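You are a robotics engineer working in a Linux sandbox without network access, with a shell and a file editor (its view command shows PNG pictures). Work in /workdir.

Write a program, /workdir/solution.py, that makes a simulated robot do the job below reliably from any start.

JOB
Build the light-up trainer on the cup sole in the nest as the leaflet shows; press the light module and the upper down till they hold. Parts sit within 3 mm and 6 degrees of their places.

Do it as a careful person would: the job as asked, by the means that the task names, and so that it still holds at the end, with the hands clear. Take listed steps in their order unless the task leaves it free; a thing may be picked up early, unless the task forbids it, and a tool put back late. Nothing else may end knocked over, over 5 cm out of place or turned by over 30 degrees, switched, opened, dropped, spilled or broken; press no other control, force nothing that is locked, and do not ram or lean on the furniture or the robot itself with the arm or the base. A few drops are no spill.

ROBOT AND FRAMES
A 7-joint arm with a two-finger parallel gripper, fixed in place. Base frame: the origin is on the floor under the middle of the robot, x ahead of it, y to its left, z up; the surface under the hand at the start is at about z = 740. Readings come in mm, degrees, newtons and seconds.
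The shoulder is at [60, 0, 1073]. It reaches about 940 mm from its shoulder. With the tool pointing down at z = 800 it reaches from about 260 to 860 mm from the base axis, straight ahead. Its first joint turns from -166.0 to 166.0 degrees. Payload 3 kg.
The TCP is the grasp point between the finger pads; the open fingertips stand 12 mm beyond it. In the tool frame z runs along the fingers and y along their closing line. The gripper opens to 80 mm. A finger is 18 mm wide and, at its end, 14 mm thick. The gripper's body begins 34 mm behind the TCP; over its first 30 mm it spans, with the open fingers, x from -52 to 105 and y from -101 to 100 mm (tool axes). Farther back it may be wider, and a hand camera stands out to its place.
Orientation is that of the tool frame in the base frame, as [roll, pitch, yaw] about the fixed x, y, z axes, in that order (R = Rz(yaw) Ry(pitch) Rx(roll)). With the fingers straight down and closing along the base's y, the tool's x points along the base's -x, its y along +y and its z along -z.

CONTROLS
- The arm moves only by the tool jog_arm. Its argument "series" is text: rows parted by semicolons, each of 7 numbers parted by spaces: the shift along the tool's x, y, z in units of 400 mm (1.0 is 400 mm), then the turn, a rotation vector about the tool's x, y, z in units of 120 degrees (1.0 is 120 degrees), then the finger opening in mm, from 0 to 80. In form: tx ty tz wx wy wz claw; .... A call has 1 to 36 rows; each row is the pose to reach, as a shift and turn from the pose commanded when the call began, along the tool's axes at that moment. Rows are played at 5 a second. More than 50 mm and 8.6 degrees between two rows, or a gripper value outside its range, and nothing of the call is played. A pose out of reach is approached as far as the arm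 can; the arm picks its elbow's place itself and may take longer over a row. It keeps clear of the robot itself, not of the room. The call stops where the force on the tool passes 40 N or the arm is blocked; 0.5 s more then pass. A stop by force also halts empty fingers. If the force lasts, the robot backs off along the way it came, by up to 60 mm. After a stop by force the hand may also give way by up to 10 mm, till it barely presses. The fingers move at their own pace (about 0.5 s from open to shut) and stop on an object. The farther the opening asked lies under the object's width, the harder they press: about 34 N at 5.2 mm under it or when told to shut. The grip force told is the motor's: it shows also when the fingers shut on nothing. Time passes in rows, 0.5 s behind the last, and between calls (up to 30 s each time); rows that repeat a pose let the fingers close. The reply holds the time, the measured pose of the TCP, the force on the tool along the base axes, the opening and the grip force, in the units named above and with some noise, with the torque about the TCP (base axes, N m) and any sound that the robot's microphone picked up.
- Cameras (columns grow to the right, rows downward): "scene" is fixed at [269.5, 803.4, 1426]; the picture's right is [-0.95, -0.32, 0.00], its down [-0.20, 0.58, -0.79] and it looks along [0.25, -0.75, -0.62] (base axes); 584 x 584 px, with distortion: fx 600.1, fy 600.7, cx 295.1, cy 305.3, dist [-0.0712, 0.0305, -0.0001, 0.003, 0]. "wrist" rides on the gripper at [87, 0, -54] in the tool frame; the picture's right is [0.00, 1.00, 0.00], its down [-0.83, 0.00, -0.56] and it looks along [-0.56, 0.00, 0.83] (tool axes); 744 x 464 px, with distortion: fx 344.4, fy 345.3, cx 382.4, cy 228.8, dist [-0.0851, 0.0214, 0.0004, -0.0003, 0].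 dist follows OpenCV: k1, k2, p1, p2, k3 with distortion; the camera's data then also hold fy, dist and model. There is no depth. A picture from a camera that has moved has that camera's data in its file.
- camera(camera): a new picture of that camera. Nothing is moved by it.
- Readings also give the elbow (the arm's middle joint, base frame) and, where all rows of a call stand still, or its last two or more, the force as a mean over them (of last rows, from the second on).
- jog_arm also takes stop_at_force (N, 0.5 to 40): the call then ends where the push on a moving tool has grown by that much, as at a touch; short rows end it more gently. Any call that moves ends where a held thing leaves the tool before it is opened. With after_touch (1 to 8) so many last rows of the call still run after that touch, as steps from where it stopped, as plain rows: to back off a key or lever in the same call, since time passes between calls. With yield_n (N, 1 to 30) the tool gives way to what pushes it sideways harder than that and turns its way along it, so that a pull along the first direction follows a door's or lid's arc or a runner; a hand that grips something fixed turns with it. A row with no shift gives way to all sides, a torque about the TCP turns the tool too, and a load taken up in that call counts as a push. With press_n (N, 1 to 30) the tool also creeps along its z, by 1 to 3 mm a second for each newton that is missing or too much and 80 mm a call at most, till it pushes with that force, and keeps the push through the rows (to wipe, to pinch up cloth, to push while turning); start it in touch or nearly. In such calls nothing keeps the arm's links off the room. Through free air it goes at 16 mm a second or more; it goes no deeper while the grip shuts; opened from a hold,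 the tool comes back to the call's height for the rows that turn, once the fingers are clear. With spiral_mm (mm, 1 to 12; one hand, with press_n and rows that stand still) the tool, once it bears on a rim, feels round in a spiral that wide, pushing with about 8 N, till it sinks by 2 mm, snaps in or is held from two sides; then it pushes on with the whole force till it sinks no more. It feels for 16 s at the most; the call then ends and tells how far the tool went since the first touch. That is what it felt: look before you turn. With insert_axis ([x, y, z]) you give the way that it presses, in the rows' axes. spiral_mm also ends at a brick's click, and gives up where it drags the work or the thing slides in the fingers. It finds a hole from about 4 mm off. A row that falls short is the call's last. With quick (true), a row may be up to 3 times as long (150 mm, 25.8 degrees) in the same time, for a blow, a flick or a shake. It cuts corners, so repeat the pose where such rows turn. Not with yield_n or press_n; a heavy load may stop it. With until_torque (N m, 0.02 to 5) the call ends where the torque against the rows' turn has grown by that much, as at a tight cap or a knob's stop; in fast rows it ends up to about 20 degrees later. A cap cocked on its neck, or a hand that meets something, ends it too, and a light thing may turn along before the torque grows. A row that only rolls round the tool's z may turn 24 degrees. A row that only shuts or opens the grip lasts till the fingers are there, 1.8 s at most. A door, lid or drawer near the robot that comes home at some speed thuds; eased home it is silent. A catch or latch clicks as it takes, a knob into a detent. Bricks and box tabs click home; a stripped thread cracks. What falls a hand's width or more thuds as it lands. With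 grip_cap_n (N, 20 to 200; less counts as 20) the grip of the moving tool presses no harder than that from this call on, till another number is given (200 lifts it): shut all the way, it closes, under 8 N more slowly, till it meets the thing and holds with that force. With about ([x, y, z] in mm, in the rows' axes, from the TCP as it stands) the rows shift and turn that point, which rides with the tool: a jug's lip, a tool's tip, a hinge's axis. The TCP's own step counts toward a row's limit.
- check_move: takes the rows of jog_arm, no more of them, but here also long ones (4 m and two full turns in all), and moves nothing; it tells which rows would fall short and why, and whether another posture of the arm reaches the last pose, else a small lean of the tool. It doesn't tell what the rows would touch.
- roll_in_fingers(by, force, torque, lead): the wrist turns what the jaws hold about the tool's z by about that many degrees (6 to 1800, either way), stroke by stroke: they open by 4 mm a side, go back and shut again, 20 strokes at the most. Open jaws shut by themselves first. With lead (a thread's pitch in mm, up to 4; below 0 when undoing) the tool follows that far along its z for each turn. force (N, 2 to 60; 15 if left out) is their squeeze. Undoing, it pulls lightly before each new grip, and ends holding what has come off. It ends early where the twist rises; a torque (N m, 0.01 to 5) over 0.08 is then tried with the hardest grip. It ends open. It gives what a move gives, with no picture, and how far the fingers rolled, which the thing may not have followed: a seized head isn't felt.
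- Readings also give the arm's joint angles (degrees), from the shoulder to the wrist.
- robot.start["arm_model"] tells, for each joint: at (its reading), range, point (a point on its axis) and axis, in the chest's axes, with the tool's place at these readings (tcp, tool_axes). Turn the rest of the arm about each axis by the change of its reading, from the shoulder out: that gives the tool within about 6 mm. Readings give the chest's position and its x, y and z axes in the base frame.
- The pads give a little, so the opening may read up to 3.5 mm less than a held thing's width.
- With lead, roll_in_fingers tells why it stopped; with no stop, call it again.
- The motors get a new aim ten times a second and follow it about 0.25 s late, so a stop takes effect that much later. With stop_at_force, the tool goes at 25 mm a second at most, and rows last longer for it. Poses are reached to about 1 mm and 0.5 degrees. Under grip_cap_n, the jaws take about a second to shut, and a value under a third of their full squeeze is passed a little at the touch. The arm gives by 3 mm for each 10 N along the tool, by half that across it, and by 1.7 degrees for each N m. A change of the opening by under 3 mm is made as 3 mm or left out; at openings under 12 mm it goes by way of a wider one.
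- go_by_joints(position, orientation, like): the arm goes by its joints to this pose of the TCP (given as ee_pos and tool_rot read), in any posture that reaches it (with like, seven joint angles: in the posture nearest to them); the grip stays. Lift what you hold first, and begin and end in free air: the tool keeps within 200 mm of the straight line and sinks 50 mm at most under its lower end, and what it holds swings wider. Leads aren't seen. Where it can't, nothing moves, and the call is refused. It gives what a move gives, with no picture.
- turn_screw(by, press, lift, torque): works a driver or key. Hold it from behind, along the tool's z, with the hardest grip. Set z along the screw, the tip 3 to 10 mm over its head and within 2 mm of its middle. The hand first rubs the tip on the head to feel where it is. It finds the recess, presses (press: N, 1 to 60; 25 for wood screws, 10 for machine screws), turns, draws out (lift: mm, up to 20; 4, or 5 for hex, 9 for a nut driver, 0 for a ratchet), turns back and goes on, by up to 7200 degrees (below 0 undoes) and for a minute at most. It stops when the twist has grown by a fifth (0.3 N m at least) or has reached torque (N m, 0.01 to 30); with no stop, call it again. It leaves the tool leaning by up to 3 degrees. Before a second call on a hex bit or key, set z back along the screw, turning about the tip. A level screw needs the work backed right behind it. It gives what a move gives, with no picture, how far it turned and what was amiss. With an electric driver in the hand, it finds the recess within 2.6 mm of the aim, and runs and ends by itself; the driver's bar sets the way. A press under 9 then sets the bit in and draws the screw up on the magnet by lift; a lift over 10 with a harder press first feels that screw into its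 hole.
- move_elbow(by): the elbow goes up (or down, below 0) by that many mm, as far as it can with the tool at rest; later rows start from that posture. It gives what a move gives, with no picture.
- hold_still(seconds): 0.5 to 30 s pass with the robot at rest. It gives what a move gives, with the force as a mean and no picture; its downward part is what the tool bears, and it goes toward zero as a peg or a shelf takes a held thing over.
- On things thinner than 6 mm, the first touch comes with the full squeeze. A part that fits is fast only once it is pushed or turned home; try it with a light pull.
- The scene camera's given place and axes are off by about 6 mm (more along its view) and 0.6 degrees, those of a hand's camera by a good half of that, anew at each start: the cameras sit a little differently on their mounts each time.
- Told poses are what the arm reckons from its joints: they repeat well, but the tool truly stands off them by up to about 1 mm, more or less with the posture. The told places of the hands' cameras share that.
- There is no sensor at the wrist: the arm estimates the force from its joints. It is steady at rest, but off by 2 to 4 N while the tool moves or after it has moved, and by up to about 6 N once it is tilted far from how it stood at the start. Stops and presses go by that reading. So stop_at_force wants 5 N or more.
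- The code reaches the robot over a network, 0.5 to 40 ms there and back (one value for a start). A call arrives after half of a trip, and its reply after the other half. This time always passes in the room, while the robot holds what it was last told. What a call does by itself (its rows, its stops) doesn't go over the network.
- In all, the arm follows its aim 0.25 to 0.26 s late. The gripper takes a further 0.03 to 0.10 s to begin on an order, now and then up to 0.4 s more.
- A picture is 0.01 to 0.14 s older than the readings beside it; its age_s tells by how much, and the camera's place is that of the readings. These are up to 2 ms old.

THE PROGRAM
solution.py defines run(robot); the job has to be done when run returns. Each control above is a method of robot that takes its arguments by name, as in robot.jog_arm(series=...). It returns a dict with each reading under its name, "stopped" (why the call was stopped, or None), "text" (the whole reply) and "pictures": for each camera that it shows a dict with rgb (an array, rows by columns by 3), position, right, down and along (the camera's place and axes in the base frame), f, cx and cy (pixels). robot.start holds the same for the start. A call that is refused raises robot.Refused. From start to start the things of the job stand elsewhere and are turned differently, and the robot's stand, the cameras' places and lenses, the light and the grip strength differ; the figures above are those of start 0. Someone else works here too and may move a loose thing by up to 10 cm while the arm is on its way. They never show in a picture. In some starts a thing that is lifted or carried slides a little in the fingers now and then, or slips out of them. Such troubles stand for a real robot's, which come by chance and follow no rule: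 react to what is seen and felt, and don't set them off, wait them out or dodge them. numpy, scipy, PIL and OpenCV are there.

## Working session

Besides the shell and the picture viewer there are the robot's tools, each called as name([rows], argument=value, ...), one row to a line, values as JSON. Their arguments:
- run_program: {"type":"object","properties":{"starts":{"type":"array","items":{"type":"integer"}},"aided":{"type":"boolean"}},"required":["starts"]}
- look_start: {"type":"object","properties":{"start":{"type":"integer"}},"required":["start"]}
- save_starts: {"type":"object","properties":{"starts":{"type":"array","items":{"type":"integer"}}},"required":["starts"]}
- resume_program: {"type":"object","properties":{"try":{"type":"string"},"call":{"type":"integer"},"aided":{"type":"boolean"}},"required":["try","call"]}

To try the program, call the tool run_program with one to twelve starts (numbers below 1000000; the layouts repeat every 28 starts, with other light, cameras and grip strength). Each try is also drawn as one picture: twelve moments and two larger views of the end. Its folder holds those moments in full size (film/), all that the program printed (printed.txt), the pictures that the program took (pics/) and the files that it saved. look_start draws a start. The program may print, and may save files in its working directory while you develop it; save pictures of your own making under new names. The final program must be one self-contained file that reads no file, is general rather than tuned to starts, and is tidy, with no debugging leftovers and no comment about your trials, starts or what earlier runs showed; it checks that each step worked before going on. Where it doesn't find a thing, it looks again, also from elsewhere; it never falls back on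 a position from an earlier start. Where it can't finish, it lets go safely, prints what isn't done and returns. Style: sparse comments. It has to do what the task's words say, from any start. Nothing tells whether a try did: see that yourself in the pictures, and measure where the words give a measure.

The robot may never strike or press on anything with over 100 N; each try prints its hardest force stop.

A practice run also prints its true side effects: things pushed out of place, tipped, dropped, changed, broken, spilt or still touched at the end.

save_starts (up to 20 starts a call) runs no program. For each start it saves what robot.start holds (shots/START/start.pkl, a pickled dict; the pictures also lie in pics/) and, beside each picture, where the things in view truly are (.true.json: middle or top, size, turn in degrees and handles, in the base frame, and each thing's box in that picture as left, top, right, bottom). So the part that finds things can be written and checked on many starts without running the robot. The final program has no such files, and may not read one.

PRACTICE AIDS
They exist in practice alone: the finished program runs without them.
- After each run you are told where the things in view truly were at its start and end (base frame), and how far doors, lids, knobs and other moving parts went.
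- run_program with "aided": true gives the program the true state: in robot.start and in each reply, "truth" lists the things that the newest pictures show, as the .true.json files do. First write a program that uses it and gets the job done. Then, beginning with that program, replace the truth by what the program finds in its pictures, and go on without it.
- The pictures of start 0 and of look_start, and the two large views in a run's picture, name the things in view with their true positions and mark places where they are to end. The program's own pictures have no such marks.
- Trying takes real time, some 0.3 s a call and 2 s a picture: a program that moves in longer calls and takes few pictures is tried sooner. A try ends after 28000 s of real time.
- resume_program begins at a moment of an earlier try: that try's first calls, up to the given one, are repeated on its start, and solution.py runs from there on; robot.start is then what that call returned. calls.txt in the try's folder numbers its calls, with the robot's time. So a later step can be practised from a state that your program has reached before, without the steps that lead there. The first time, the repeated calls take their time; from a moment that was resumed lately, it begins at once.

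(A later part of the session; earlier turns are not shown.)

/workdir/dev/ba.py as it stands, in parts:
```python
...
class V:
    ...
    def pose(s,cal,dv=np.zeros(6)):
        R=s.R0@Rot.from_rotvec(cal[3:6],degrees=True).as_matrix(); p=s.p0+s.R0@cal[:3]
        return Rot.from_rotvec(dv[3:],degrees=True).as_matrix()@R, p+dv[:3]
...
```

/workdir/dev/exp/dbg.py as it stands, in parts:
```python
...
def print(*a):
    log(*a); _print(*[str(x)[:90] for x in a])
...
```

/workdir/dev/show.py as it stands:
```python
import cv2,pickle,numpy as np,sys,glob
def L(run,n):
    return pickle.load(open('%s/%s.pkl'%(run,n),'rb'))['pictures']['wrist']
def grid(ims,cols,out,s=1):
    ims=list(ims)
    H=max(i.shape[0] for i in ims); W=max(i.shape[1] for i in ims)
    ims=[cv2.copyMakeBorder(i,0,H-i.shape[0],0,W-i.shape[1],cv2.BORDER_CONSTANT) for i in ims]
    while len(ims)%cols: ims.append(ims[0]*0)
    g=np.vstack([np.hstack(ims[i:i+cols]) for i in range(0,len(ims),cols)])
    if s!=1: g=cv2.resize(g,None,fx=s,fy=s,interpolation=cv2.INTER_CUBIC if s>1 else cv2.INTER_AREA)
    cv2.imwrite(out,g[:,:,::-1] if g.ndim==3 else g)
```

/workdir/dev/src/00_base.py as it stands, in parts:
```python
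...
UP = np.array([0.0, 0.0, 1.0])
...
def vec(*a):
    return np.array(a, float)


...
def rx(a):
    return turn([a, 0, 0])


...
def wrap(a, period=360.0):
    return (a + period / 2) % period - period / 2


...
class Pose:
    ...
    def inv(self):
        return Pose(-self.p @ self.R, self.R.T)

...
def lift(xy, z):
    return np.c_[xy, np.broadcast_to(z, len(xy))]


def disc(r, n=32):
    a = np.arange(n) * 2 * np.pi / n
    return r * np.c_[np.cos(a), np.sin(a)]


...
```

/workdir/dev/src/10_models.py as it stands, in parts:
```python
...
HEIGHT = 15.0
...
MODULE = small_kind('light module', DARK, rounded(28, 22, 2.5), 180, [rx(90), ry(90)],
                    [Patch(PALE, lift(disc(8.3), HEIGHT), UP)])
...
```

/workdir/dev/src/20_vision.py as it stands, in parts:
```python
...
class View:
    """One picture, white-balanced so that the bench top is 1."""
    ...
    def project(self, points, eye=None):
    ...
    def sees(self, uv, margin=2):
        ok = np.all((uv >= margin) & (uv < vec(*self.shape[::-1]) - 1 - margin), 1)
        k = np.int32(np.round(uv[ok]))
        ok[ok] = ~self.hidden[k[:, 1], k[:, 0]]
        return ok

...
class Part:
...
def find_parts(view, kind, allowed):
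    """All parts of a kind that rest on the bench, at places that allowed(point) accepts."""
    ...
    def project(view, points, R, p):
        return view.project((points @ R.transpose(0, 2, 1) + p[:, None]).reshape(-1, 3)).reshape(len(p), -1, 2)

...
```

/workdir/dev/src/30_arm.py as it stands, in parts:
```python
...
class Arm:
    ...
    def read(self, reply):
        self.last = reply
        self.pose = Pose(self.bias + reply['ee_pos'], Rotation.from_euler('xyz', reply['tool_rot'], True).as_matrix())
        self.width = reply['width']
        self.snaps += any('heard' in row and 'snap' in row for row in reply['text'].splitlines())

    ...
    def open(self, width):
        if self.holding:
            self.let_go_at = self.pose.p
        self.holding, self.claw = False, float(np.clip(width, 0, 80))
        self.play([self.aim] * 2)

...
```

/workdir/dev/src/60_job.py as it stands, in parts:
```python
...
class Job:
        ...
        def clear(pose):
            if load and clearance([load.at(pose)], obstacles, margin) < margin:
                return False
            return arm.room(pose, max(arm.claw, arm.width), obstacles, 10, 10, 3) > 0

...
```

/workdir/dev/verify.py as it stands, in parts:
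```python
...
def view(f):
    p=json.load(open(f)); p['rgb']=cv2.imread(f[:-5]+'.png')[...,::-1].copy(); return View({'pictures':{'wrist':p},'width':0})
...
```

```bash
cd /workdir && cat dev/src/30_arm.py; cat dev/load.py; cat dev/v.py; cat dev/exp/dbg.py; cat dev/exp/resume.py dev/exp/x.py; cat dev/sum.sh
```

```text
# ---------------------------------------------------------------- the arm

TIP = vec(0, 0, 12)
GIVE = 0.35  # mm for each newton along the tool
HAND = [Solid(p) for p in (np.vstack([box(-22, 22, -101, 101, -34, -34), box(-32, 32, -103, 103, -105, -65)]),
                           box(-53, -25, -18, 18, -80, -37),
                           np.vstack([box(97, 97, -16, 16, -43, -43), box(76, 110, -16, 16, -80, -58)]),
                           box(-42, 42, -92, 104, -145, -100),
                           slab(disc(52, 8), -265, -100))]
SHANK = np.vstack([box(-9, 9, 9, 14, -1, -1), box(-10.5, 10.5, 12, 26, -34, -19)])
BALL = Solid(66 * np.vstack([lift(disc(0.72, 6), -0.75), lift(disc(1.08, 8), 0.0), lift(disc(0.72, 6), 0.75), UP, -UP]))


class Mishap(Exception):
    """A step went wrong and may be tried again."""


@cache
def finger_solids(width):
    """The pads with the gap between them, and the shanks."""
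    half = width / 2 + 14
    return [Solid(box(-9, 9, -half, half, -6, 12))] + [Solid((SHANK + (0, width / 2, 0)) * (1, s, 1)) for s in (1, -1)]


def fingers(pose, width):
    return [piece.at(pose) for piece in finger_solids(round(width, 1))]


def pointing(at, yaw, lean=0.0):
    """A tool pose with the fingers down, or leaning about their closing line; the camera is on the -x side."""
    return Pose(at, rz(yaw) @ DOWN @ ry(lean))


def line(a, b, step=40.0, swing=8.0):
    """Poses from a, exclusive, to b."""
    d, w = b.p - a.p, rotvec(b.R @ a.R.T)
    n = int(np.ceil(max(np.linalg.norm(d) / step, np.linalg.norm(w) / swing, 1e-6)))
    return [a.moved(np.r_[d, w] * k / n) for k in range(1, n + 1)]


def through(stops, step, swing=8.0):
    return [pose for a, b in zip(stops, stops[1:]) for pose in line(a, b, step, swing)]


def usual_angles(polar):
    bearing, radius, _, yaw = polar[:4]
    return vec(bearing, 0.14 * (radius - 330), 0, 150 - 0.13 * (radius - 200), 0, 50, -yaw)


class Arm:
    def __init__(self, robot):
        self.robot, self.mount, self.bias = robot, Pose(), np.zeros(3)
        model = robot.start['arm_model']
        chest = vec(*robot.start['chest position'])
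        self.zero, self.limits = vec(*model['at']), vec(*model['range'])
        self.pivots, self.axes = vec(*model['point']) + chest, unit(vec(*model['axis']))
        self.tcp = Pose(chest + model['tcp'], Rotation.from_matrix(vec(*model['tool_axes']).T).as_matrix())
        self.shoulder = self.pivots[0]
        self.snaps, self.holding, self.let_go_at = 0, False, None
        self.evidence = np.c_[np.diag([0.3, 0.3, 0.3, 0.001]), np.zeros(4)]
        self.read(robot.start)
        self.aim, self.claw = self.pose, min(self.width, 80.0)
        self.compare(robot.start['pictures']['wrist'])

    def read(self, reply):
        self.last = reply
        self.pose = Pose(self.bias + reply['ee_pos'], Rotation.from_euler('xyz', reply['tool_rot'], True).as_matrix())
        self.width = reply['width']
        self.snaps += any('heard' in row and 'snap' in row for row in reply['text'].splitlines())

    def compare(self, pic):
        """Fits the bias of the tool's readings, and how far the camera's told place lies ahead along its view."""
        A = np.c_[np.eye(3), pic['along']]
        self.evidence += A.T @ np.c_[A, (told_pose(pic) @ CAMERA.inv).p - self.last['ee_pos']]
        *bias, ahead = np.linalg.solve(self.evidence[:, :4], self.evidence[:, 4])
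        self.pose, self.aim = self.pose + (bias - self.bias), self.aim + (bias - self.bias)
        self.bias = vec(*bias)
        return ahead

    def look(self):
        reply = {**self.last, **self.robot.camera(camera='wrist')}
        return View(reply, 'wrist', self.mount, self.compare(reply['pictures']['wrist']))

    # Kinematics

    def polar(self, pose):
        """Bearing, radius and height about the shoulder, then the tool's yaw and lean relative to the bearing."""
        d = pose.p - self.shoulder
        R = rz(-heading(d)) @ pose.R @ DOWN
        axis = np.cross(UP, R[:, 2])
        lean = axis * np.degrees(np.arccos(np.clip(R[2, 2], -1, 1))) / (np.linalg.norm(axis) + 1e-12)
        yaw = wrap(heading((turn(-lean) @ R)[:, 0]) - 45) + 45
        return vec(heading(d), np.hypot(d[0], d[1]), pose.p[2], yaw, lean[0], lean[1])

    def unpolar(self, c):
        return flat(*self.shoulder[:2], 0, c[0]) @ Pose((c[1], 0, c[2]), turn([c[4], c[5], 0]) @ rz(c[3]) @ DOWN)

    def effort(self, a, b):
        """Degrees that the wrist has to turn between two poses."""
        return np.linalg.norm((self.polar(a) - self.polar(b))[3:])

    def within_limits(self, q, spare):
        return np.all((q > self.limits[:, 0] + spare) & (q < self.limits[:, 1] - spare))

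    def posture(self, pose, spare=7.0):
        """The places of the joints with the elbow up, or None where the pose is out of reach."""
        polar = self.polar(pose)
        q, free = usual_angles(polar), [0, 1, 3, 4, 5, 6]
        for _ in range(14):
            T, places, axes = Pose(), [], []
            for pivot, axis, R in zip(self.pivots, self.axes, turn(self.axes * (q - self.zero)[:, None])):
                places.append(T(pivot))
                axes.append(T.R @ axis)
                T = T @ Pose(pivot - R @ pivot, R)
            T = T @ self.tcp
            error = np.r_[pose.p - T.p, 4 * rotvec(pose.R @ T.R.T)]
            if np.linalg.norm(error) < 1:
                # The wrist turns over where a hand that leans sideways comes into line with the forearm.
                steady = q[3] > 25 + spare and (q[5] > 6 + spare or abs(polar[4]) < 2)
                return places if steady and self.within_limits(q, spare) else None
            J = np.c_[np.radians(np.cross(axes, T.p - vec(*places))), 4 * vec(*axes)][free]
            step = np.linalg.solve(J @ J.T + 0.01 * np.eye(6), J @ error)
            q[free] += step * min(1, 30 / abs(step).max())
        return None

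    def room(self, pose, width, obstacles, enough, least=0.0, spare=7.0):
        """The clearance of fingers, hand and forearm at a pose, up to `enough`; negative where it is under `least`."""
        room = min(clearance(fingers(pose, width), obstacles, enough),
                   clearance([piece.at(pose) for piece in HAND], obstacles, enough + 4) - 4)
        joints = self.posture(pose, spare) if room >= least else None
        if joints:
            forearm = [BALL.at(Pose(p)) for p in np.linspace(joints[3], joints[4], 6)]
            room = min(room, clearance(forearm, obstacles, enough))
        return room if joints and room >= least else -1.0

    def arc(self, a, b, step):
        """Poses from a, exclusive, to b, swinging about the shoulder and inside the last joint's range."""
        a, d = self.polar(a), self.polar(b) - self.polar(a)
        way = np.linalg.norm([np.radians(d[0]) * (a[1] + max(d[1], 0)), d[1], d[2]])
        swing = np.hypot(d[0] + d[3], np.hypot(d[4], d[5])) + 0.5 * min(abs(d[0]), np.hypot(d[4], d[5]))
        n = int(np.ceil(max(way / step, swing / (step / 5.5), 1e-6)))
        return [self.unpolar(a + d * k / n) for k in range(1, n + 1)]

    # Motion

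    def play(self, poses, **options):
        """Runs through the poses; true where it was stopped on the way."""
        for k in range(0, len(poses), 36):
            steps = [self.aim.inv @ pose for pose in poses[k:k + 36]]
            series = '; '.join('%.6f %.6f %.6f %.6f %.6f %.6f %.2f' % (*s.p / 400, *rotvec(s.R) / 120, self.claw)
                               for s in steps)
            self.read(self.robot.jog_arm(series=series, **options))
            self.aim = poses[k:k + 36][-1]
            off, askew = self.aim.gap(self.pose)
            if 'press_n' in options and not self.last['stopped']:
                self.aim = back(self.pose, -GIVE * options['press_n'])
            elif self.last['stopped'] or off > 2.5 or askew > 1.2:
                self.aim = self.pose
            if self.holding and self.width < self.claw + 2:
                self.holding, self.let_go_at = False, self.pose.p
                raise Mishap('the part left the fingers')
            if self.last['stopped']:
                return True
            if 'out of reach' in self.last['text'] and (off > 4 or askew > 2):
                raise Mishap('a pose was out of reach')
        return False

    def go(self, poses):
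        if self.play(poses + poses[-1:]):
            raise Mishap('the arm was stopped: ' + self.last['stopped'])

    def move(self, pose, step=25.0):
        self.go(line(self.aim, pose, step, step / 5))

    def settle(self, pose, within=0.35):
        """Goes to a pose nearby, aiming off by what the readings show to be left."""
        self.move(pose, 10)
        for _ in range(5):
            error = np.r_[self.pose.p - pose.p, rotvec(self.pose.R @ pose.R.T)]
            if np.linalg.norm(error[:3]) < within and abs(error[5]) < within:
                break
            aim = self.aim.moved(-0.6 * error)
            self.go([aim + 2.5 * UP, aim])

    def touch(self, pose, force=6.0, step=1.5):
        """Goes slowly toward a pose; true if it is stopped twice at one place on the way."""
        for _ in range(5):
            before = self.pose
            if not self.play(line(self.aim, pose, step, 2) + [pose], stop_at_force=force):
                return False
            if self.pose.gap(before)[0] < 0.7:
                break
        return True

    def press(self, force):
        self.play([self.aim] * 6, press_n=force)

    def open(self, width):
        if self.holding:
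            self.let_go_at = self.pose.p
        self.holding, self.claw = False, float(np.clip(width, 0, 80))
        self.play([self.aim] * 2)

    def grip(self, width, doubt):
        """Shuts the fingers on something of about this width; true if that is what they find."""
        self.open(width - doubt - 9)
        self.play([self.aim] * 2)
        self.holding = self.claw + 2 < self.width < width + doubt + 1.5 and self.last['gripper_force'] > 10
        return self.holding

    def unwind(self):
        """Brings an arm that has turned over, or is at a joint's end, back to its usual posture, high up."""
        q = vec(*self.last['joint angles'])
        if abs(q[2]) > 90 or abs(q[4]) > 120 or not self.within_limits(q, 1.5):
            for _ in range(12):
                with suppress(Mishap):
                    self.move(self.aim + UP * np.clip(1000 - self.aim.p[2], 0, 25))
            c = vec(self.polar(self.pose)[0], 480, 1040, 45, 0, 0)
            log('unwind', q, self.pose)  #D
            goal = self.unpolar(c)
            self.read(self.robot.go_by_joints(position=goal.p.tolist(), orientation=[180.0, 0.0, float(goal.yaw)],
                                              like=usual_angles(c).tolist()))
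            self.aim = self.pose

    def raise_elbow(self):
        if abs(self.last['joint angles'][2]) > 15:
            self.read(self.robot.move_elbow(by=300))
            self.aim = self.pose


import glob,sys,json,pickle,time
sys.path.insert(0,'/workdir/dev')
for _f in sorted(glob.glob('/workdir/dev/src/*.py')): exec(compile(open(_f).read(),_f,'exec'))
from show import grid
np.set_printoptions(suppress=True,precision=2,linewidth=200)
def rep(run,n): return pickle.load(open(glob.glob('/workdir/runs/%s/%s.pkl'%('%03d_*'%run if isinstance(run,int) else '%03d_start%s'%tuple(map(int,run.split(':'))),n))[0],'rb'))
def shot(s): return pickle.load(open(f'/workdir/shots/{s}/start.pkl','rb'))
def truth(s):
    T={}
    for c in('scene','wrist'):
        for t in json.load(open(f'/workdir/shots/{s}/pics/000_{c}.true.json'))['things']: T[(t['name'],tuple(t['centre']))]=t
    return list(T.values())
CAM=Pose((87,0,-54),Rotation.from_matrix(vec((0,1,0),(-.8272,0,-.562),(-.562,0,.8272)).T).as_matrix())
_rep=rep
def rep(run,n,w=80):
    r=_rep(run,n)
    if 'ee_pos' not in r:
        p=r['pictures']['wrist']; T=Pose(p['position'],Rotation.from_matrix(vec(p['right'],p['down'],p['along']).T).as_matrix())@CAM.inv
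        r.update(ee_pos=T.p,tool_rot=Rotation.from_matrix(T.R).as_euler('xyz',True),width=w)
    return r
M0=Pose((1.73,1.19,1.64),turn([-0.16,0.2,-0.28]))
def log(*a): pass
def V(run,n):
    r=_rep(run,n if isinstance(n,str) else 'p%d'%n); return View(r,'wrist',Pose(*r['mount']))
def TR(run,n): return _rep(run,'p%d'%n).get('truth')
def draw(v,kind,pose,col=(255,255,0),im=None):
    im=v.pic['rgb'].copy() if im is None else im
    for p in kind.patches:
        if p.shows(pose,v.eye):
            uv=v.project(pose(p.points)); cv2.polylines(im,[np.int32(uv[hull(uv)]*16)],True,col,1,cv2.LINE_AA,4)
    return im
def JOB(run,n,fitted=0):
    """An offline job in the state of picture n."""
    from types import SimpleNamespace as NS
    import re
    s=int(run.split(':')[1]); j=Job(NS(start=shot(s%28))); r=_rep(run,'p%d'%n); st=r.get('state')
    K={k.name:k for k in KINDS}
    if st:
        j.sole=Pose(*st['sole']); j.bench=Bench(j.sole,j.arm.shoulder); j.bench.leaflet=Solid(st['leaflet'])
        j.bench.loose,j.bench.fitted=[[Part(K[k],Pose(p,R),sc) for k,p,R,sc in st[w]] for w in ('loose','fitted')]
    else:
        l=[l for l in open(glob.glob('/workdir/runs/%03d_start%d/log.txt'%(int(run.split(':')[0]),s))[0]) if 'calibrated' in l][0]
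        x=list(map(float,re.findall(r'-?\d+\.\d+',l))); j.sole=flat(*x[6:9],x[11]); j.bench=Bench(j.sole,j.arm.shoulder)
        j.bench.fitted=[Part(p.kind,j.sole@p.seat) for p in POCKETS[:fitted]]
    j.arm.aim=j.arm.pose=Pose(r['ee_pos'],Rotation.from_euler('xyz',r['tool_rot'],True).as_matrix())
    return j
Pose.__repr__ = lambda self: '(%.1f %.1f %.1f | %.1f %.1f %.1f)' % (*self.p, *Rotation.from_matrix(self.R).as_euler('xyz', True))
exec(open('/workdir/dev/load.py').read())
run=sys.argv[1] if ':' in sys.argv[1] else int(sys.argv[1]); names=sys.argv[2].split(','); cols=int(sys.argv[3]) if len(sys.argv)>3 else 2
crop=eval(sys.argv[4]) if len(sys.argv)>4 else (0,744,0,464); s=float(sys.argv[5]) if len(sys.argv)>5 else 1
ims=[]
for n in names:
    r=_rep(run,n); im=list(r['pictures'].values())[0]['rgb'][crop[2]:crop[3],crop[0]:crop[1]].copy()
    im=cv2.resize(im,None,fx=s,fy=s,interpolation=cv2.INTER_CUBIC if s>1 else cv2.INTER_AREA)
    cv2.putText(im,n,(4,14),0,0.5,(255,0,0)); ims.append(im)
grid(ims,cols,'dev/a.png')

import warnings; warnings.simplefilter('ignore')

import pickle, time as _time
np.set_printoptions(suppress=True, precision=2, linewidth=250, legacy='1.25')
_S = {'n': 0, 'arm': None, 'truth': None, 'calls': 0}
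def log(*a):
    with open('log.txt', 'a') as f: _print('%5.0f p%d' % (_S['arm'].last['clock'], _S['n']), *a, file=f)
_print = print
def print(*a):
    log(*a); _print(*[str(x)[:90] for x in a])
def truth(job):
    if not _S['truth'] or not job.sole: return ''
    return [(t['name'][:5], *job.sole.inv(t['centre']).round().astype(int).tolist(), int(wrap(t['yaw'] - job.sole.yaw)), t['tilt']) for t in _S['truth'] if np.linalg.norm(job.sole.inv(t['centre'])[:2] / (150, 75)) < 1 and (t['name'] == 'cup sole' or job.kind and t['name'] == job.kind.name)]
_init = Arm.__init__
def _new_init(self, robot):
    class Spy:
        start, Refused = robot.start, robot.Refused
        if 'wrist' not in start.get('pictures', {}): start = {**start, 'pictures': robot.camera(camera='wrist')['pictures']}
        def __getattr__(s, k): return getattr(robot, k)
        def jog_arm(s, **k):
            r = robot.jog_arm(**k)
            if r['stopped'] and ('stop_at_force' not in k or 'as much as was asked' not in r['stopped']): log('STOP', r['stopped'][:150], r['ee_pos'], r['ft_force'], list(k)[1:])
            return r
        def camera(s, **k):
            r = robot.camera(**k); _S['n'] += 1; _S['truth'] = r.get('truth')
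            pickle.dump({**self.last, **r, 'mount': (self.mount.p, self.mount.R), 'state': _state()}, open('p%d.pkl' % _S['n'], 'wb')); return r
    _S['arm'] = self
    _init(self, Spy())
Arm.__init__ = _new_init
_job_init = Job.__init__
def _new_job_init(self, robot):
    _S['job'] = self; self.bench = None
    _job_init(self, robot)
Job.__init__ = _new_job_init
def _state():
    j = _S['job']; b = j.bench
    f = lambda ps: [(p.kind.name, p.pose.p, p.pose.R, p.score) for p in ps]
    return b and dict(sole=(j.sole.p, j.sole.R), loose=f(b.loose), fitted=f(b.fitted), leaflet=b.leaflet.points, kind=j.kind and j.kind.name)
Pose.__repr__ = lambda self: '(%.1f %.1f %.1f | %.1f %.1f %.1f)' % (*self.p, *Rotation.from_matrix(self.R).as_euler('xyz', True))


def restore(robot, path):
    job = Job(robot); r = pickle.load(open(path, 'rb')); st = r['state']; K = {k.name: k for k in KINDS}
    job.arm.mount = Pose(*r['mount']); job.sole = Pose(*st['sole']); job.bench = Bench(job.sole, job.arm.shoulder); job.bench.leaflet = Solid(st['leaflet'])
    job.bench.loose, job.bench.fitted = [[Part(K[k], Pose(p, R), sc) for k, p, R, sc in st[w]] for w in ('loose', 'fitted')]
    job.kind = K.get(st['kind'])
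    return job
def go_on(job, first, last=99):
    steps = list(job.steps())[4 + first:5 + last]
    while steps and job.attempt(steps[0][1]): steps.pop(0)
    job.stand_clear(); print('left', len(steps))
def run(robot):
    job = restore(robot, '/workdir/runs/056_start324/p40.pkl'); job.arm.claw = 0.0
    job.bench.fitted.append(Part(BAR, job.sole @ POCKETS[3].seat)) if len(job.bench.fitted) < 4 else 0
    go_on(job, 4)
#!/bin/bash
# usage: sum.sh RUN : troubles and outcome per start
for d in /workdir/runs/$1_start*; do echo "== $(basename $d): $(tail -1 $d/log.txt | cut -c1-90)"; grep 'Trouble\|STOP' $d/log.txt | cut -c1-${2:-150}; done
```

```bash
cd /workdir && python dev/v.py 58:416 p54,p60,p61,p62,p64,p65 3 "(242,522,100,380)" 1.5; grep -n 'p5[4-9]\|p6[0-5]' runs/058_start416/log.txt | cut -c1-220
```

```text
72:  403 p54 examine light module [((467.0 281.3 740.0 | 0.0 0.0 153.2), 0.92)]
73:  406 p55 last look light module (-0.8 0.0 0.0 | 0.0 0.0 -0.1) [0.83 1.   0.95] opening 44.0
74:  414 p56 gripped 26.8 held (-0.2 0.0 0.3 | 0.0 0.0 0.0) seen (-0.3 -0.0 -0.2 | -0.0 0.8 0.0) 0.58 N 35.7
75:  416 p56 STOP stopped in row 11: the held thing left the tool; the commanded pose is now the measured one [490.7, 446.9, 828.6] [-0.7, -1.9, -0.2] []
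76:  419 p56 Trouble: the part left the fingers
77:  419 p56   at (27.5 -47.3 66.6 | -179.9 0.1 -84.3) 19.9 stopped in row 11: the held thing left the tool; the commanded pose is now the measured one [('cup s', 0, 0, 4, 1, 0)]
78:  433 p59 disc (460.5 572.8 765.8 | -20.7 15.0 -2.8) 0.30097087378640774
79:  433 p59 disc (564.2 368.3 749.9 | 0.0 0.0 0.0) 0.0
80:  433 p59 strays [((528.7 337.6 754.6 | 179.7 0.6 169.4), 0.95), ((563.5 444.1 766.5 | 177.8 10.5 43.6), 0.52), ((487.9 449.6 828.1 | -43.4 24.8 -110.6), 0.3), ((513.8 484.0 758.5 | -86.3 7.4 45.0), 0.49)]
81:  433 p59 search light module ((132.9 -95.9 -7.3 | 179.7 0.6 -144.4), array([132.96, -95.85, -14.83]), True) [('cup s', 0, 0, 4, 1, 0)]
82:  437 p60 examine light module [((529.9 337.5 755.0 | 180.0 0.0 169.1), 0.92)]
83:  442 p61 examine light module [((529.6 338.1 740.0 | 0.0 0.0 169.2), 0.81)]
84:  445 p62 last look light module (-0.2 0.8 0.0 | 0.0 0.0 0.2) [0.5  1.   0.63] opening 44.0
85:  452 p63 gripped 26.8 held (0.1 0.0 0.3 | 0.0 0.0 0.0) seen (0.2 -0.0 0.1 | -0.0 -0.5 0.0) 0.33 N 35.3
86:  457 p64 track [-0.68  0.22  0.02] 188 0.11
87:  457 p64 hover light module slide [ 0.   -0.    0.08] 0.3 0.24 26.8 35.2
88:  466 p64 lower [0. 0.] [0.24 0.34 5.59] tip 10.49
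89:  468 p64   pressed [0.3  0.83 4.99] tip 9.89
90:  478 p64 lower [1.2 0. ] [1.16 0.14 5.19] tip 10.08
91:  480 p64   pressed [1.35 1.07 2.19] tip 7.08
92:  481 p64   release 4.5 [-0.4, -0.5, -0.6]
93:  489 p64 felt [-29.    0.    8.4] -0.02 0.4
94:  491 p64 press 12 [-29.14   0.34   8.48] 0
95:  492 p64 press 22 [-29.29   0.8    8.28] 0
96:  494 p64 press 30 [-29.44   1.24   8.18] 0
97:  496 p64 press 30 [-29.51   1.31   8.18] 0
98:  500 p65 sits light module (0.1 0.7 0.0 | 0.0 0.0 0.0) 0.61 0.5 [('light', -30, -1, 0, 1, 180), ('cup s', 1, 1, 4, 1, 0)]
99:  500 p65 Trouble: the light module does not sit right
100:  500 p65   at (-0.2 27.8 105.0 | 179.9 -25.8 -89.9) 0.0 None [('light', -30, -1, 0, 1, 180), ('cup s', 1, 1, 4, 1, 0)]
```

View /workdir/dev/a.png

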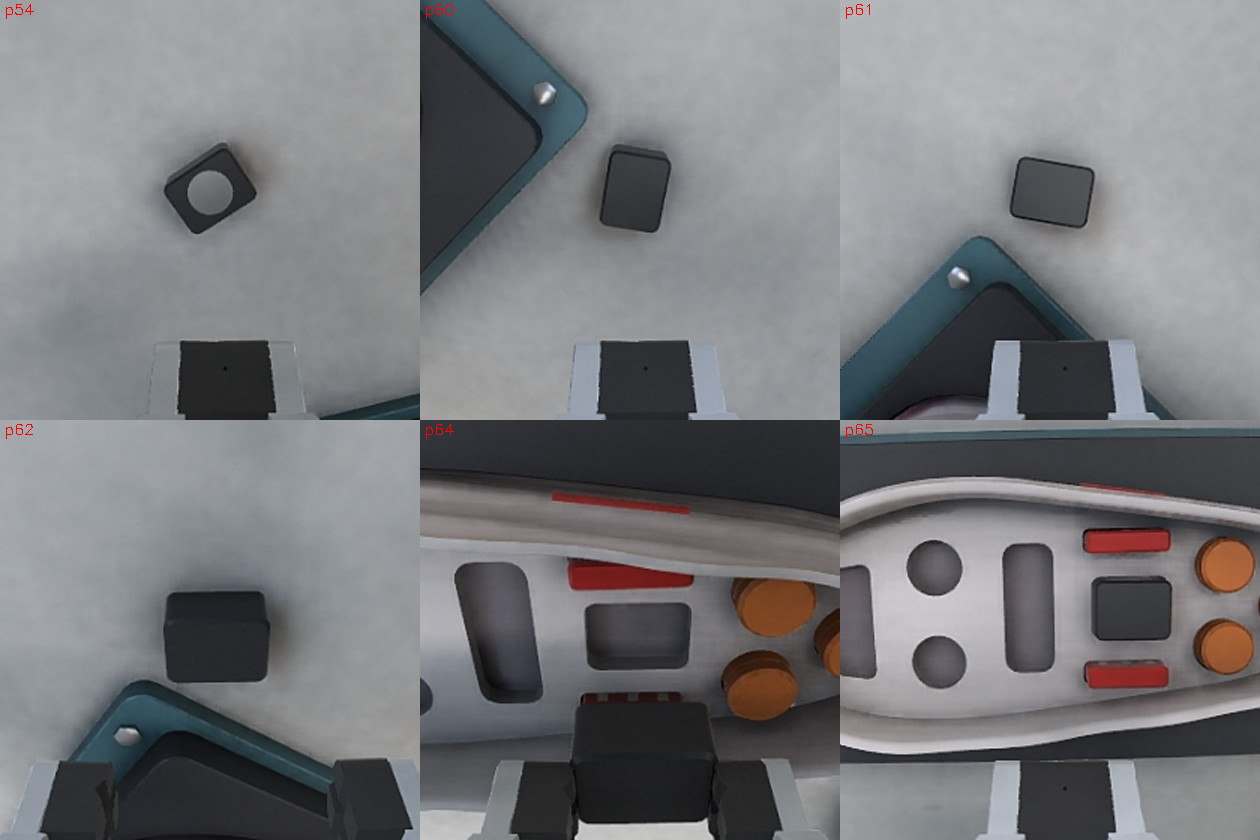

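```bash
cd /workdir && cat > dev/disc2.py <<'EOF'
exec(open('/workdir/dev/load.py').read())
import os
rows=[]
def measure(view,pose):
    over = pose @ Pose(HEIGHT * UP, rx(180))
    facing = pose if pose.inv(view.eye.p)[2] > HEIGHT / 2 else over
    ends = vec(*product((-11, 11), (-6, -2, 2, 6)))
    g=[np.median(map_coordinates(view.grey, view.project(facing(lift(p, HEIGHT))).T[::-1], order=1, mode='nearest')) for p in (disc(4,8), ends)]
    return g
rec=[]
_ds=disc_side
def disc_side(view,pose):
    rec.append((pose,measure(view,pose))); return _ds(view,pose)
files=[f for f in glob.glob('/workdir/runs/0[2-5]*/p*.pkl')]
print(len(files))
for f in sorted(files):
    try: r=pickle.load(open(f,'rb'))
    except Exception: continue
    if not r.get('truth') or 'mount' not in r or 'width' not in r: continue
    t=[t for t in r['truth'] if t['name']=='light module']
    if not t or abs(t[0]['centre'][2]-747.5)>2 or 5<t[0]['tilt']<175: continue
    t=t[0]; v=View(r,'wrist',Pose(*r['mount'])); c=vec(*t['centre'])
    d=np.linalg.norm(v.eye.p-c)
    if d>480 or not v.sees(v.project(c),15)[0]: continue
    rec.clear()
    ps=find_parts(v,MODULE,lambda p:np.linalg.norm(p-c)<25)
    good=[(p,g) for p,g in rec if p.tilt<8 and abs(wrap(p.yaw-t['yaw'],180))<20]
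    if not ps or not good: continue
    g=good[0][1]; rows.append((t['tilt']>90,d,*g,f))
pickle.dump(rows,open('/tmp/disc_rows.pkl','wb'))
for down in (0,1):
    R=[r for r in rows if r[0]==down]; a=np.array([r[1:4] for r in R])
    print('down' if down else 'up',len(R))
    for name,x in (('mid',a[:,1]),('diff',a[:,1]-a[:,2]),('ratio',a[:,1]/a[:,2])):
        print('  ',name,np.percentile(x,[0,1,5,25,50,75,95,99,100]))
EOF
time python dev/disc2.py
```

```text
9026
up 1330
   mid [0.27 0.4  0.51 0.66 0.76 1.02 1.28 1.35 1.41]
   diff [-0.4   0.03  0.22  0.37  0.47  0.65  0.88  0.96  1.03]
   ratio [0.6  1.05 1.73 2.24 2.57 2.92 3.67 4.12 4.6 ]
down 10
   mid [0.2  0.2  0.21 0.29 0.35 0.41 0.43 0.45 0.46]
   diff [-0.01 -0.01 -0.01  0.    0.    0.    0.01  0.02  0.02]
   ratio [0.98 0.98 0.98 1.   1.01 1.01 1.07 1.11 1.12]
real	2m5.331s
user	1m49.843s
sys	0m4.006s
```

```bash
cd /workdir && dev/sum.sh 058 200 | grep -v '416' | head -80
```

```text
== 058_start411:   846 p93 The trainer is built.
== 058_start412:   934 p104 The trainer is built.
  285 p38 STOP stopped in row 3: the held thing left the tool; the commanded pose is now the measured one [430.4, 535.7, 786.9] [0.3, -1.6, -0.9] []
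  286 p38 Trouble: the part left the fingers
  320 p41 Trouble: the light bar could not be taken where it lay
  353 p44 Trouble: the light bar could not be taken where it lay
  513 p62 STOP stopped in row 5: the held thing left the tool; the commanded pose is now the measured one [615.5, 424.1, 787.8] [1.1, -1.6, -1.5] []
  514 p62 Trouble: the part left the fingers
== 058_start413:   749 p88 The trainer is built.
  296 p38 Trouble: the fingers missed the light bar
== 058_start414:   718 p84 The trainer is built.
== 058_start415:   713 p86 The trainer is built.
  164 p25 Trouble: the heel pod is not where it was seen
  191 p30 STOP stopped in row 3: the held thing left the tool; the commanded pose is now the measured one [663.7, 414.6, 827.5] [-0.9, -0.3, -0.7] []
  192 p30 Trouble: the part left the fingers
  419 p56 Trouble: the part left the fingers
  500 p65 Trouble: the light module does not sit right
  541 p68 Trouble: the light module could not be taken where it lay
  581 p71 Trouble: the light module could not be taken where it lay
  617 p74 Trouble: the light module could not be taken where it lay
  655 p77 Trouble: the light module could not be taken where it lay
  692 p80 Trouble: the light module could not be taken where it lay
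  730 p83 Trouble: the light module could not be taken where it lay
  766 p86 Trouble: the light module could not be taken where it lay
  802 p89 Trouble: the light module could not be taken where it lay
  839 p92 Trouble: the light module could not be taken where it lay
  877 p95 Trouble: the light module could not be taken where it lay
  914 p98 Trouble: the light module could not be taken where it lay
  952 p101 Trouble: the light module could not be taken where it lay
  989 p104 Trouble: the light module could not be taken where it lay
 1025 p107 Trouble: the light module could not be taken where it lay
 1061 p110 Trouble: the light module could not be taken where it lay
 1097 p113 Trouble: the light module could not be taken where it lay
== 058_start417:   739 p85 The trainer is built.
  193 p27 Trouble: the heel pod is not where it was seen
== 058_start418:   794 p88 The trainer is built.
== 058_start419:  1118 p127 The trainer is built.
  341 p41 STOP stopped in row 12: the held thing left the tool; the commanded pose is now the measured one [543.3, 447.3, 828.1] [-0.3, 1.8, -0.9] []
  344 p41 Trouble: the part left the fingers
  451 p53 STOP stopped in row 10: the held thing left the tool; the commanded pose is now the measured one [500.3, 430.4, 828.6] [-1.3, -1.0, -0.8] []
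  454 p53 Trouble: the part left the fingers
  958 p105 STOP stopped in row 19: the held thing left the tool; the commanded pose is now the measured one [252.2, 753.0, 988.3] [-1.0, 2.1, 0.4] []
  963 p105 Trouble: the part left the fingers
  996 p111 STOP stopped in row 5: the held thing left the tool; the commanded pose is now the measured one [275.5, 856.0, 879.3] [-1.1, 0.2, 0.6] []
  998 p111 Trouble: the part left the fingers
 1055 p119 STOP stopped in row 5: the held thing left the tool; the commanded pose is now the measured one [132.1, 724.9, 879.6] [-1.6, 1.7, -0.2] []
 1057 p119 Trouble: the part left the fingers
== 058_start420:   764 p83 The trainer is built.
== 058_start421:  1432 p159 The trainer is built.
  130 p21 STOP stopped in row 20: the force on the tool passed its limit at 40 N (the readings are from after the stop); the commanded pose is now the measured one [425.1, 381.6, 767.4] [-2.0, -0.7, -
  136 p21 Trouble: the heel pod could not be taken where it lay
  162 p24 STOP stopped in row 30: the force on the tool passed its limit at 40 N (the readings are from after the stop); the commanded pose is now the measured one [438.3, 371.0, 767.4] [-1.4, 0.7, -0
  170 p24 Trouble: the heel pod could not be taken where it lay
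  205 p27 Trouble: the heel pod could not be taken where it lay
  410 p52 STOP stopped in row 5: the held thing left the tool; the commanded pose is now the measured one [435.4, 467.8, 790.4] [0.4, 0.5, -0.2] ['stop_at_force']
  411 p52 Trouble: the part left the fingers
  447 p55 Trouble: the light bar could not be taken where it lay
  636 p75 STOP stopped in row 5: the held thing left the tool; the commanded pose is now the measured one [335.8, 303.4, 788.3] [0.3, 0.3, -1.0] []
  637 p75 Trouble: the part left the fingers
  783 p89 Trouble: a pose was out of reach
  834 p92 Trouble: the light bar could not be taken where it lay
  869 p95 Trouble: the light bar could not be taken where it lay
 1331 p147 STOP stopped in row 18: the held thing left the tool; the commanded pose is now the measured one [222.3, 654.6, 927.1] [-1.2, 0.7, 1.5] []
 1335 p147 Trouble: the part left the fingers
== 058_start422:   804 p93 The trainer is built.
```

```bash
cd /workdir && cat > /tmp/o.py <<'EOF'
exec(open('/workdir/dev/load.py').read())
rows=pickle.load(open('/tmp/disc_rows.pkl','rb'))
bad=[r for r in rows if not r[0] and r[2]/r[3]<1.6]
print(len(bad))
ims=[]
for r in sorted(bad,key=lambda r:r[2]/r[3])[:48]:
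    d=pickle.load(open(r[4],'rb')); v=View(d,'wrist',Pose(*d['mount'])); t=[t for t in d['truth'] if t['name']=='light module'][0]
    u,w=np.int32(v.project(vec(*t['centre']))[0]); im=cv2.copyMakeBorder(v.pic['rgb'],40,40,40,40,cv2.BORDER_CONSTANT)[w:w+80,u:u+80]
    im=cv2.resize(im,None,fx=2,fy=2,interpolation=cv2.INTER_CUBIC); cv2.putText(im,'%.2f %d'%(r[2]/r[3],r[1]),(2,12),0,0.45,(255,0,0)); ims.append(im)
grid(ims,8,'dev/a.png')
EOF
python /tmp/o.py; grep -v 'strays\|track\|gripped\|calibr\|nest\|leaflet\|hover\|survey' runs/058_start421/log.txt | cut -c1-230 | sed -n 1,110p
```

```text
40
   65 p16 examine heel pod [((583.7 587.8 740.0 | 0.0 0.0 -2.6), 0.97)]
   70 p17 last look heel pod (0.2 0.4 0.0 | 0.0 0.0 0.0) [1.   1.   0.84] opening 36.0
   95 p19 lower [0. 0.] [ 0.04  0.3  -0.91] tip 3.81
   96 p19   release -0.4 [-2.9, 0.3, -0.2]
  112 p19 felt [-86.1   0.    8.4] 0.0 -0.09
  117 p20 sits heel pod (0.3 0.0 0.0 | 0.0 0.0 0.0) 0.63 0.97 [('heel ', -89, 0, 0, -64, 0), ('cup s', 1, 0, 4, 0, 0)]
  120 p21 examine heel pod [((597.7 372.6 740.0 | 0.0 0.0 51.4), 0.93), ((431.9 391.8 740.0 | 0.0 0.0 -6.0), 0.94)]
  120 p21 rub (25.2 -78.4 5.4 | -180.0 0.0 -105.2) [ -4.2  -15.44   0.  ] 0.35
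  130 p21   touched [ 25.31 -77.78  -6.19] [-2.7, -0.5, 0.5]
  130 p21 STOP stopped in row 20: the force on the tool passed its limit at 40 N (the readings are from after the stop); the commanded pose is now the measured one [425.1, 381.6, 767.4] [-2.0, -0.7, -0.1] ['stop_at_force']
  134 p21   rubbed [ 27.3  -90.48  -6.29] [-2.0, -0.7, -0.1]
  136 p21 Trouble: the heel pod could not be taken where it lay
  136 p21   at (27.5 -90.5 35.2 | -180.0 -0.1 -105.0) 0.0 None [('heel ', -89, 0, 0, -64, 0), ('cup s', 1, 0, 4, 0, 0)]
  147 p24 search heel pod ((28.6 -77.8 -17.2 | -25.9 24.3 -161.2), array([ 27.08, -81.76, -11.03]), False) [('heel ', -89, 0, 0, -64, 0), ('cup s', 1, 0, 4, 0, 0)]
  147 p24 rub (22.4 -80.5 12.4 | 180.0 0.0 74.8) [15.44 -4.2   0.  ] 0.35
  162 p24   touched [ 22.34 -80.18  -5.58] [-1.2, 0.5, -0.1]
  162 p24 STOP stopped in row 30: the force on the tool passed its limit at 40 N (the readings are from after the stop); the commanded pose is now the measured one [438.3, 371.0, 767.4] [-1.4, 0.7, -0.4] ['stop_at_force']
  168 p24   rubbed [ 44.16 -88.68  -6.28] [-1.4, 0.7, -0.4]
  170 p24 Trouble: the heel pod could not be taken where it lay
  170 p24   at (43.9 -88.6 35.6 | 179.9 -0.1 74.9) 0.0 None [('heel ', -89, 0, 0, -64, 0), ('cup s', 1, 0, 4, 0, 0)]
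  184 p27 search heel pod ((29.9 -83.2 -21.1 | -3.1 -23.6 147.8), array([ 32.23, -85.12, -14.21]), False) [('heel ', -89, 0, 0, -64, 0), ('cup s', 1, 0, 4, 0, 0)]
  184 p27 rub (28.8 -81.7 8.4 | -180.0 0.0 -135.2) [ 11.27 -11.36   0.  ] 0.35
  198 p27   touched [ 28.91 -81.71  -6.21] [-3.2, 0.6, 4.4]
  204 p27   rubbed [ 34.32 -95.22  -6.51] [-1.5, -1.6, 4.2]
  205 p27 Trouble: the heel pod could not be taken where it lay
  205 p27   at (33.6 -96.3 34.1 | -179.9 0.0 -135.3) 0.0 None [('heel ', -89, 0, 0, -64, 0), ('cup s', 1, 0, 4, 0, 0)]
  216 p30 search heel pod ((35.7 -88.9 -22.0 | -4.5 3.8 -113.3), array([ 36.04, -89.62, -14.58]), True) [('heel ', -89, 0, 0, -64, 0), ('cup s', 1, 0, 4, 0, 0)]
  219 p31 examine heel pod [((431.0 376.0 740.0 | 0.0 0.0 -12.3), 0.92)]
  223 p32 last look heel pod (0.2 -0.4 0.0 | 0.0 0.0 0.0) [1.   1.   0.66] opening 36.0
  248 p34 lower [0. 0.] [-0.35  0.19  3.74] tip 8.32
  249 p34   pressed [-0.42  0.4   2.44] tip 7.02
  250 p34   release 3.4 [0.3, 1.7, 1.2]
  260 p34 felt [-64.   15.5   8.4] -0.05 0.17
  264 p35 sits heel pod (-0.3 0.1 0.0 | 0.0 0.0 0.0) 0.65 0.96 [('heel ', -90, 0, 0, -62, 0), ('heel ', -64, 16, 0, 67, 0), ('cup s', 0, 1, 4, 0, 0)]
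  267 p36 examine heel pod [((596.1 372.2 740.0 | 0.0 0.0 8.6), 0.95)]
  267 p36 shift heel pod [ 34. 654. 756. 104.   0.   0.] [ 21. 685. 756. 177.   0.   0.] (160.7 25.3 -5.1 | 180.0 0.0 3.2) 16
  271 p37 last look heel pod (0.0 0.8 0.0 | 0.0 0.0 0.0) [1.   0.64 1.  ] opening 35.9
  293 p39 examine heel pod [((696.1 238.8 740.0 | 0.0 0.0 -12.7), 0.92)]
  296 p40 last look heel pod (-0.3 -0.3 0.0 | 0.0 0.0 0.0) [1.   1.   0.99] opening 36.0
  316 p42 lower [0. 0.] [-0.09  0.12  3.97] tip 8.51
  318 p42   pressed [-0.09  0.26  2.47] tip 7.01
  319 p42   release 3.3 [-0.5, -0.9, 2.1]
  329 p42 felt [-64.  -15.5   8.4] 0.04 -0.43
  333 p43 sits heel pod (-0.6 -0.9 0.0 | 0.0 0.0 0.0) 0.62 0.98 [('heel ', -89, 0, 0, -62, 0), ('heel ', -64, -16, 0, -79, 0), ('heel ', -64, 15, 0, 67, 0), ('cup s', 0, 1, 4, 0, 0)]
  337 p44 examine light bar [((409.1 345.0 740.0 | 0.0 0.0 162.6), 0.84)]
  342 p45 last look light bar (-0.2 0.4 0.0 | 0.0 0.0 -0.2) [0.95 1.   0.79] opening 46.0
  366 p47 lower [0. 0.] [0.47 0.1  3.47] tip 8.2
  368 p47   pressed [0.25 0.74 2.27] tip 7.0
  369 p47   release 3.6 [1.5, 0.9, 0.8]
  377 p47 felt [-27.   22.    8.4] -0.18 -0.23
  381 p48 sits light bar (0.1 0.1 0.0 | 0.0 0.0 0.5) 0.55 0.91 [('light', -27, 25, 0, 179, 0), ('cup s', 0, 1, 4, 0, 0)]
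  384 p49 examine light bar [((597.3 157.9 740.0 | 0.0 0.0 10.2), 0.89)]
  390 p50 last look light bar (0.2 0.3 0.0 | 0.0 0.0 -0.1) [0.92 1.   0.85] opening 46.0
  410 p52 STOP stopped in row 5: the held thing left the tool; the commanded pose is now the measured one [435.4, 467.8, 790.4] [0.4, 0.5, -0.2] ['stop_at_force']
  411 p52 Trouble: the part left the fingers
  411 p52   at (-26.9 -22.0 28.7 | 180.0 -0.1 -90.0) 18.7 stopped in row 5: the held thing left the tool; the commanded pose is now the measured one [('light', -27, 25, 0, -179, 0), ('light', -28, -27, 42, 0, 0), ('cup s', 0, 1, 4
  427 p55 search light bar ((-27.3 -29.9 -1.5 | 62.6 -0.9 179.4), array([-27.17, -23.25,   1.92]), False) [('light', -27, 25, 0, -179, 0), ('light', -28, -23, 2, 0, 63), ('cup s', 0, 1, 4, 0, 0)]
  427 p55 rub (-25.9 -18.6 20.8 | 180.0 0.0 75.1) [ 4.1  15.47  0.  ] 0.35
  442 p55   touched [-26.34 -17.64   5.8 ] [-1.6, 2.3, 5.0]
  446 p55   rubbed [-19.66  -5.14   6.3 ] [-1.8, -1.4, 2.0]
  447 p55 Trouble: the light bar could not be taken where it lay
  447 p55   at (-19.5 -5.3 46.1 | 179.8 0.3 74.9) 0.0 None [('light', -27, 25, 0, -179, 0), ('light', -28, -23, 2, 0, 63), ('cup s', 0, 1, 4, 0, 0)]
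  459 p58 search light bar ((-22.7 -6.0 5.1 | -90.3 0.2 179.9), array([-22.71, -13.47,   5.01]), False) [('light', -27, 25, 0, -178, 0), ('light', -22, -13, 3, 0, 90), ('cup s', 0, 1, 4, 0, 0)]
  459 p58 shift light bar [ 51. 608. 776. 173.   0.  -0.] [ 47. 468. 754.  27.  -0.  -0.] (-22.7 -13.5 14.4 | 180.0 0.0 89.1) 5
  469 p59 last look light bar (0.6 -0.0 -0.3 | 0.0 0.2 0.0) [0.92 1.   0.53] opening 35.2
  498 p61 examine light bar [((376.2 337.0 744.0 | 90.0 0.0 165.1), 0.83)]
  503 p62 examine light bar [((384.1 333.7 755.0 | -73.5 90.0 0.0), 0.58)]
  503 p62 shift light bar [ 47. 469. 754.  29.   0.   0.] [ 40. 470. 754. -24.  -0.   0.] (20.6 -149.7 -8.1 | 180.0 0.0 -58.9) 16
  515 p63 last look light bar (-0.2 0.0 0.2 | 0.0 -0.4 -0.0) [0.92 1.   0.77] opening 46.2
  543 p65 examine light bar [((413.7 299.7 744.0 | 90.0 0.0 104.6), 0.85)]
  548 p66 examine light bar [((413.3 299.9 744.0 | 90.0 0.0 104.8), 0.77)]
  548 p66 shift light bar [ 40. 465. 754. 154.  -0.  -0.] [ 47. 474. 754.  -3.  -0.  -0.] (77.5 -154.8 -8.1 | 180.0 0.0 59.1) 16
  558 p67 last look light bar (0.4 0.0 -0.7 | 0.0 -0.1 -0.0) [0.9  1.   0.82] opening 46.2
  587 p69 examine light bar [((371.9 339.1 744.0 | 90.0 0.0 134.3), 0.79)]
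  592 p70 examine light bar [((371.8 339.2 744.0 | 90.0 0.0 133.7), 0.91)]
  592 p70 shift light bar [ 47. 460. 755.  -3.  -1. -15.] [ 48. 414. 761.  26. -21.  43.] (19.8 -158.4 -6.2 | 180.0 15.0 -90.9) 16
  599 p71 last look light bar (0.1 0.0 1.0 | 0.0 -0.2 -0.0) [0.92 1.   0.57] opening 46.1
  624 p73 examine light bar [((336.5 306.4 740.0 | 0.0 0.0 162.4), 0.73)]
  626 p74 last look light bar (-0.1 -0.1 0.0 | 0.0 0.0 1.4) [0.93 1.   0.79] opening 46.0
  636 p75 STOP stopped in row 5: the held thing left the tool; the commanded pose is now the measured one [335.8, 303.4, 788.3] [0.3, 0.3, -1.0] []
  637 p75 Trouble: the part left the fingers
  637 p75   at (19.4 -208.6 26.6 | 180.0 0.2 -61.2) 18.7 stopped in row 5: the held thing left the tool; the commanded pose is now the measured one [('light', -27, 25, 0, -178, 0), ('cup s', 0, 1, 4, 0, 0)]
  652 p78 search light bar ((6.5 -182.8 -21.6 | -59.3 1.1 -149.6), array([   9.65, -188.42,  -17.74]), False) [('light', -27, 25, 0, -178, 0), ('cup s', 0, 1, 4, 0, 0)]
  652 p78 shift light bar [ 49. 431. 757.  25.  -0.   0.] [ 47. 438. 760. 147.   0.  -0.] (9.7 -188.4 -4.7 | 180.0 0.0 -60.9) 16
  658 p79 last look light bar (-0.4 0.5 0.9 | 0.0 0.3 -0.2) [0.93 1.   0.51] opening 46.2
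  682 p81 examine light bar [((349.3 320.8 744.0 | 90.0 -0.0 105.8), 0.84)]
  687 p82 examine light bar [((347.6 329.2 755.0 | -14.3 90.0 0.0), 0.55)]
  687 p82 shift light bar [ 48. 431. 756. 148. -20. -32.] [ 39. 433. 760.  37.  19. -26.] (16.7 -187.2 -5.1 | 180.0 -38.0 61.1) 16
  695 p83 last look light bar (0.3 0.0 0.2 | 0.0 -0.5 -0.0) [0.62 1.   0.81] opening 46.0
  732 p85 examine light bar [((398.7 277.8 740.0 | 0.0 0.0 174.2), 0.6)]
  738 p86 examine light bar [((397.9 276.4 740.0 | 0.0 0.0 166.6), 0.94)]
  743 p87 last look light bar (0.5 0.3 0.0 | 0.0 0.0 0.1) [0.95 1.   0.66] opening 46.0
  770 p89 lower [0. 0.] [ 0.41 -0.57  4.79] tip 9.11
  771 p89   pressed [ 0.27 -0.28  3.59] tip 7.91
  772 p89   release 4.5 [-1.3, -0.1, 3.2]
  780 p89 felt [-27.  -22.    8.4] -0.29 5.1
  783 p89 Trouble: a pose was out of reach
  783 p89   at (-23.8 -20.6 20.0 | 180.0 0.0 -89.8) 0.0 None [('light', -27, 25, 0, -179, 0), ('light', -25, -24, 43, -1, 179), ('cup s', 0, 1, 4, 0, 0)]
  794 p89 unwind [163.8 -98.5 -95.4 108.6 -99.7  87.6  47.7] (438.4 467.9 1000.3 | -180.0 0.0 -134.8)
  812 p92 search light bar ((-27.7 -30.0 -7.2 | -20.8 3.9 0.9), array([-27.22, -27.29,  -0.22]), False) [('light', -28, 24, 0, -179, 0), ('light', -26, -25, 0, 0, 180), ('cup s', 1, 0, 4, 0, 0)]
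  812 p92 rub (-20.4 -20.5 20.8 | 180.0 0.0 75.0) [11.32 11.31  0.  ] 0.35
  825 p92   touched [-19.9  -20.67   8.6 ] [-1.1, 0.3, 1.6]
  833 p92   rubbed [-9.02 -9.36  7.3 ] [-1.8, 0.5, 0.2]
  834 p92 Trouble: the light bar could not be taken where it lay
  834 p92   at (-8.9 -9.3 48.7 | 179.9 -0.1 75.0) 0.0 None [('light', -28, 24, 0, -179, 0), ('light', -26, -25, 0, 0, 180), ('cup s', 1, 0, 4, 0, 0)]
  848 p95 search light bar ((-27.1 -30.3 -6.7 | 22.7 -0.6 -179.4), array([-27.1 , -27.39,   0.26]), False) [('light', -28, 24, 0, -179, 0), ('light', -26, -25, 0, 0, 180), ('cup s', 1, 0, 4, 0, 0)]
  848 p95 rub (-24.6 -18.1 20.6 | -180.0 0.0 -105.0) [ 4.15 15.45  0.  ] 0.35
  860 p95   touched [-24.96 -17.57   8.7 ] [-0.7, 0.5, 1.4]
  868 p95   rubbed [-21.11  -1.95   7.1 ] [-1.2, 1.4, 0.3]
  869 p95 Trouble: the light bar could not be taken where it lay
```

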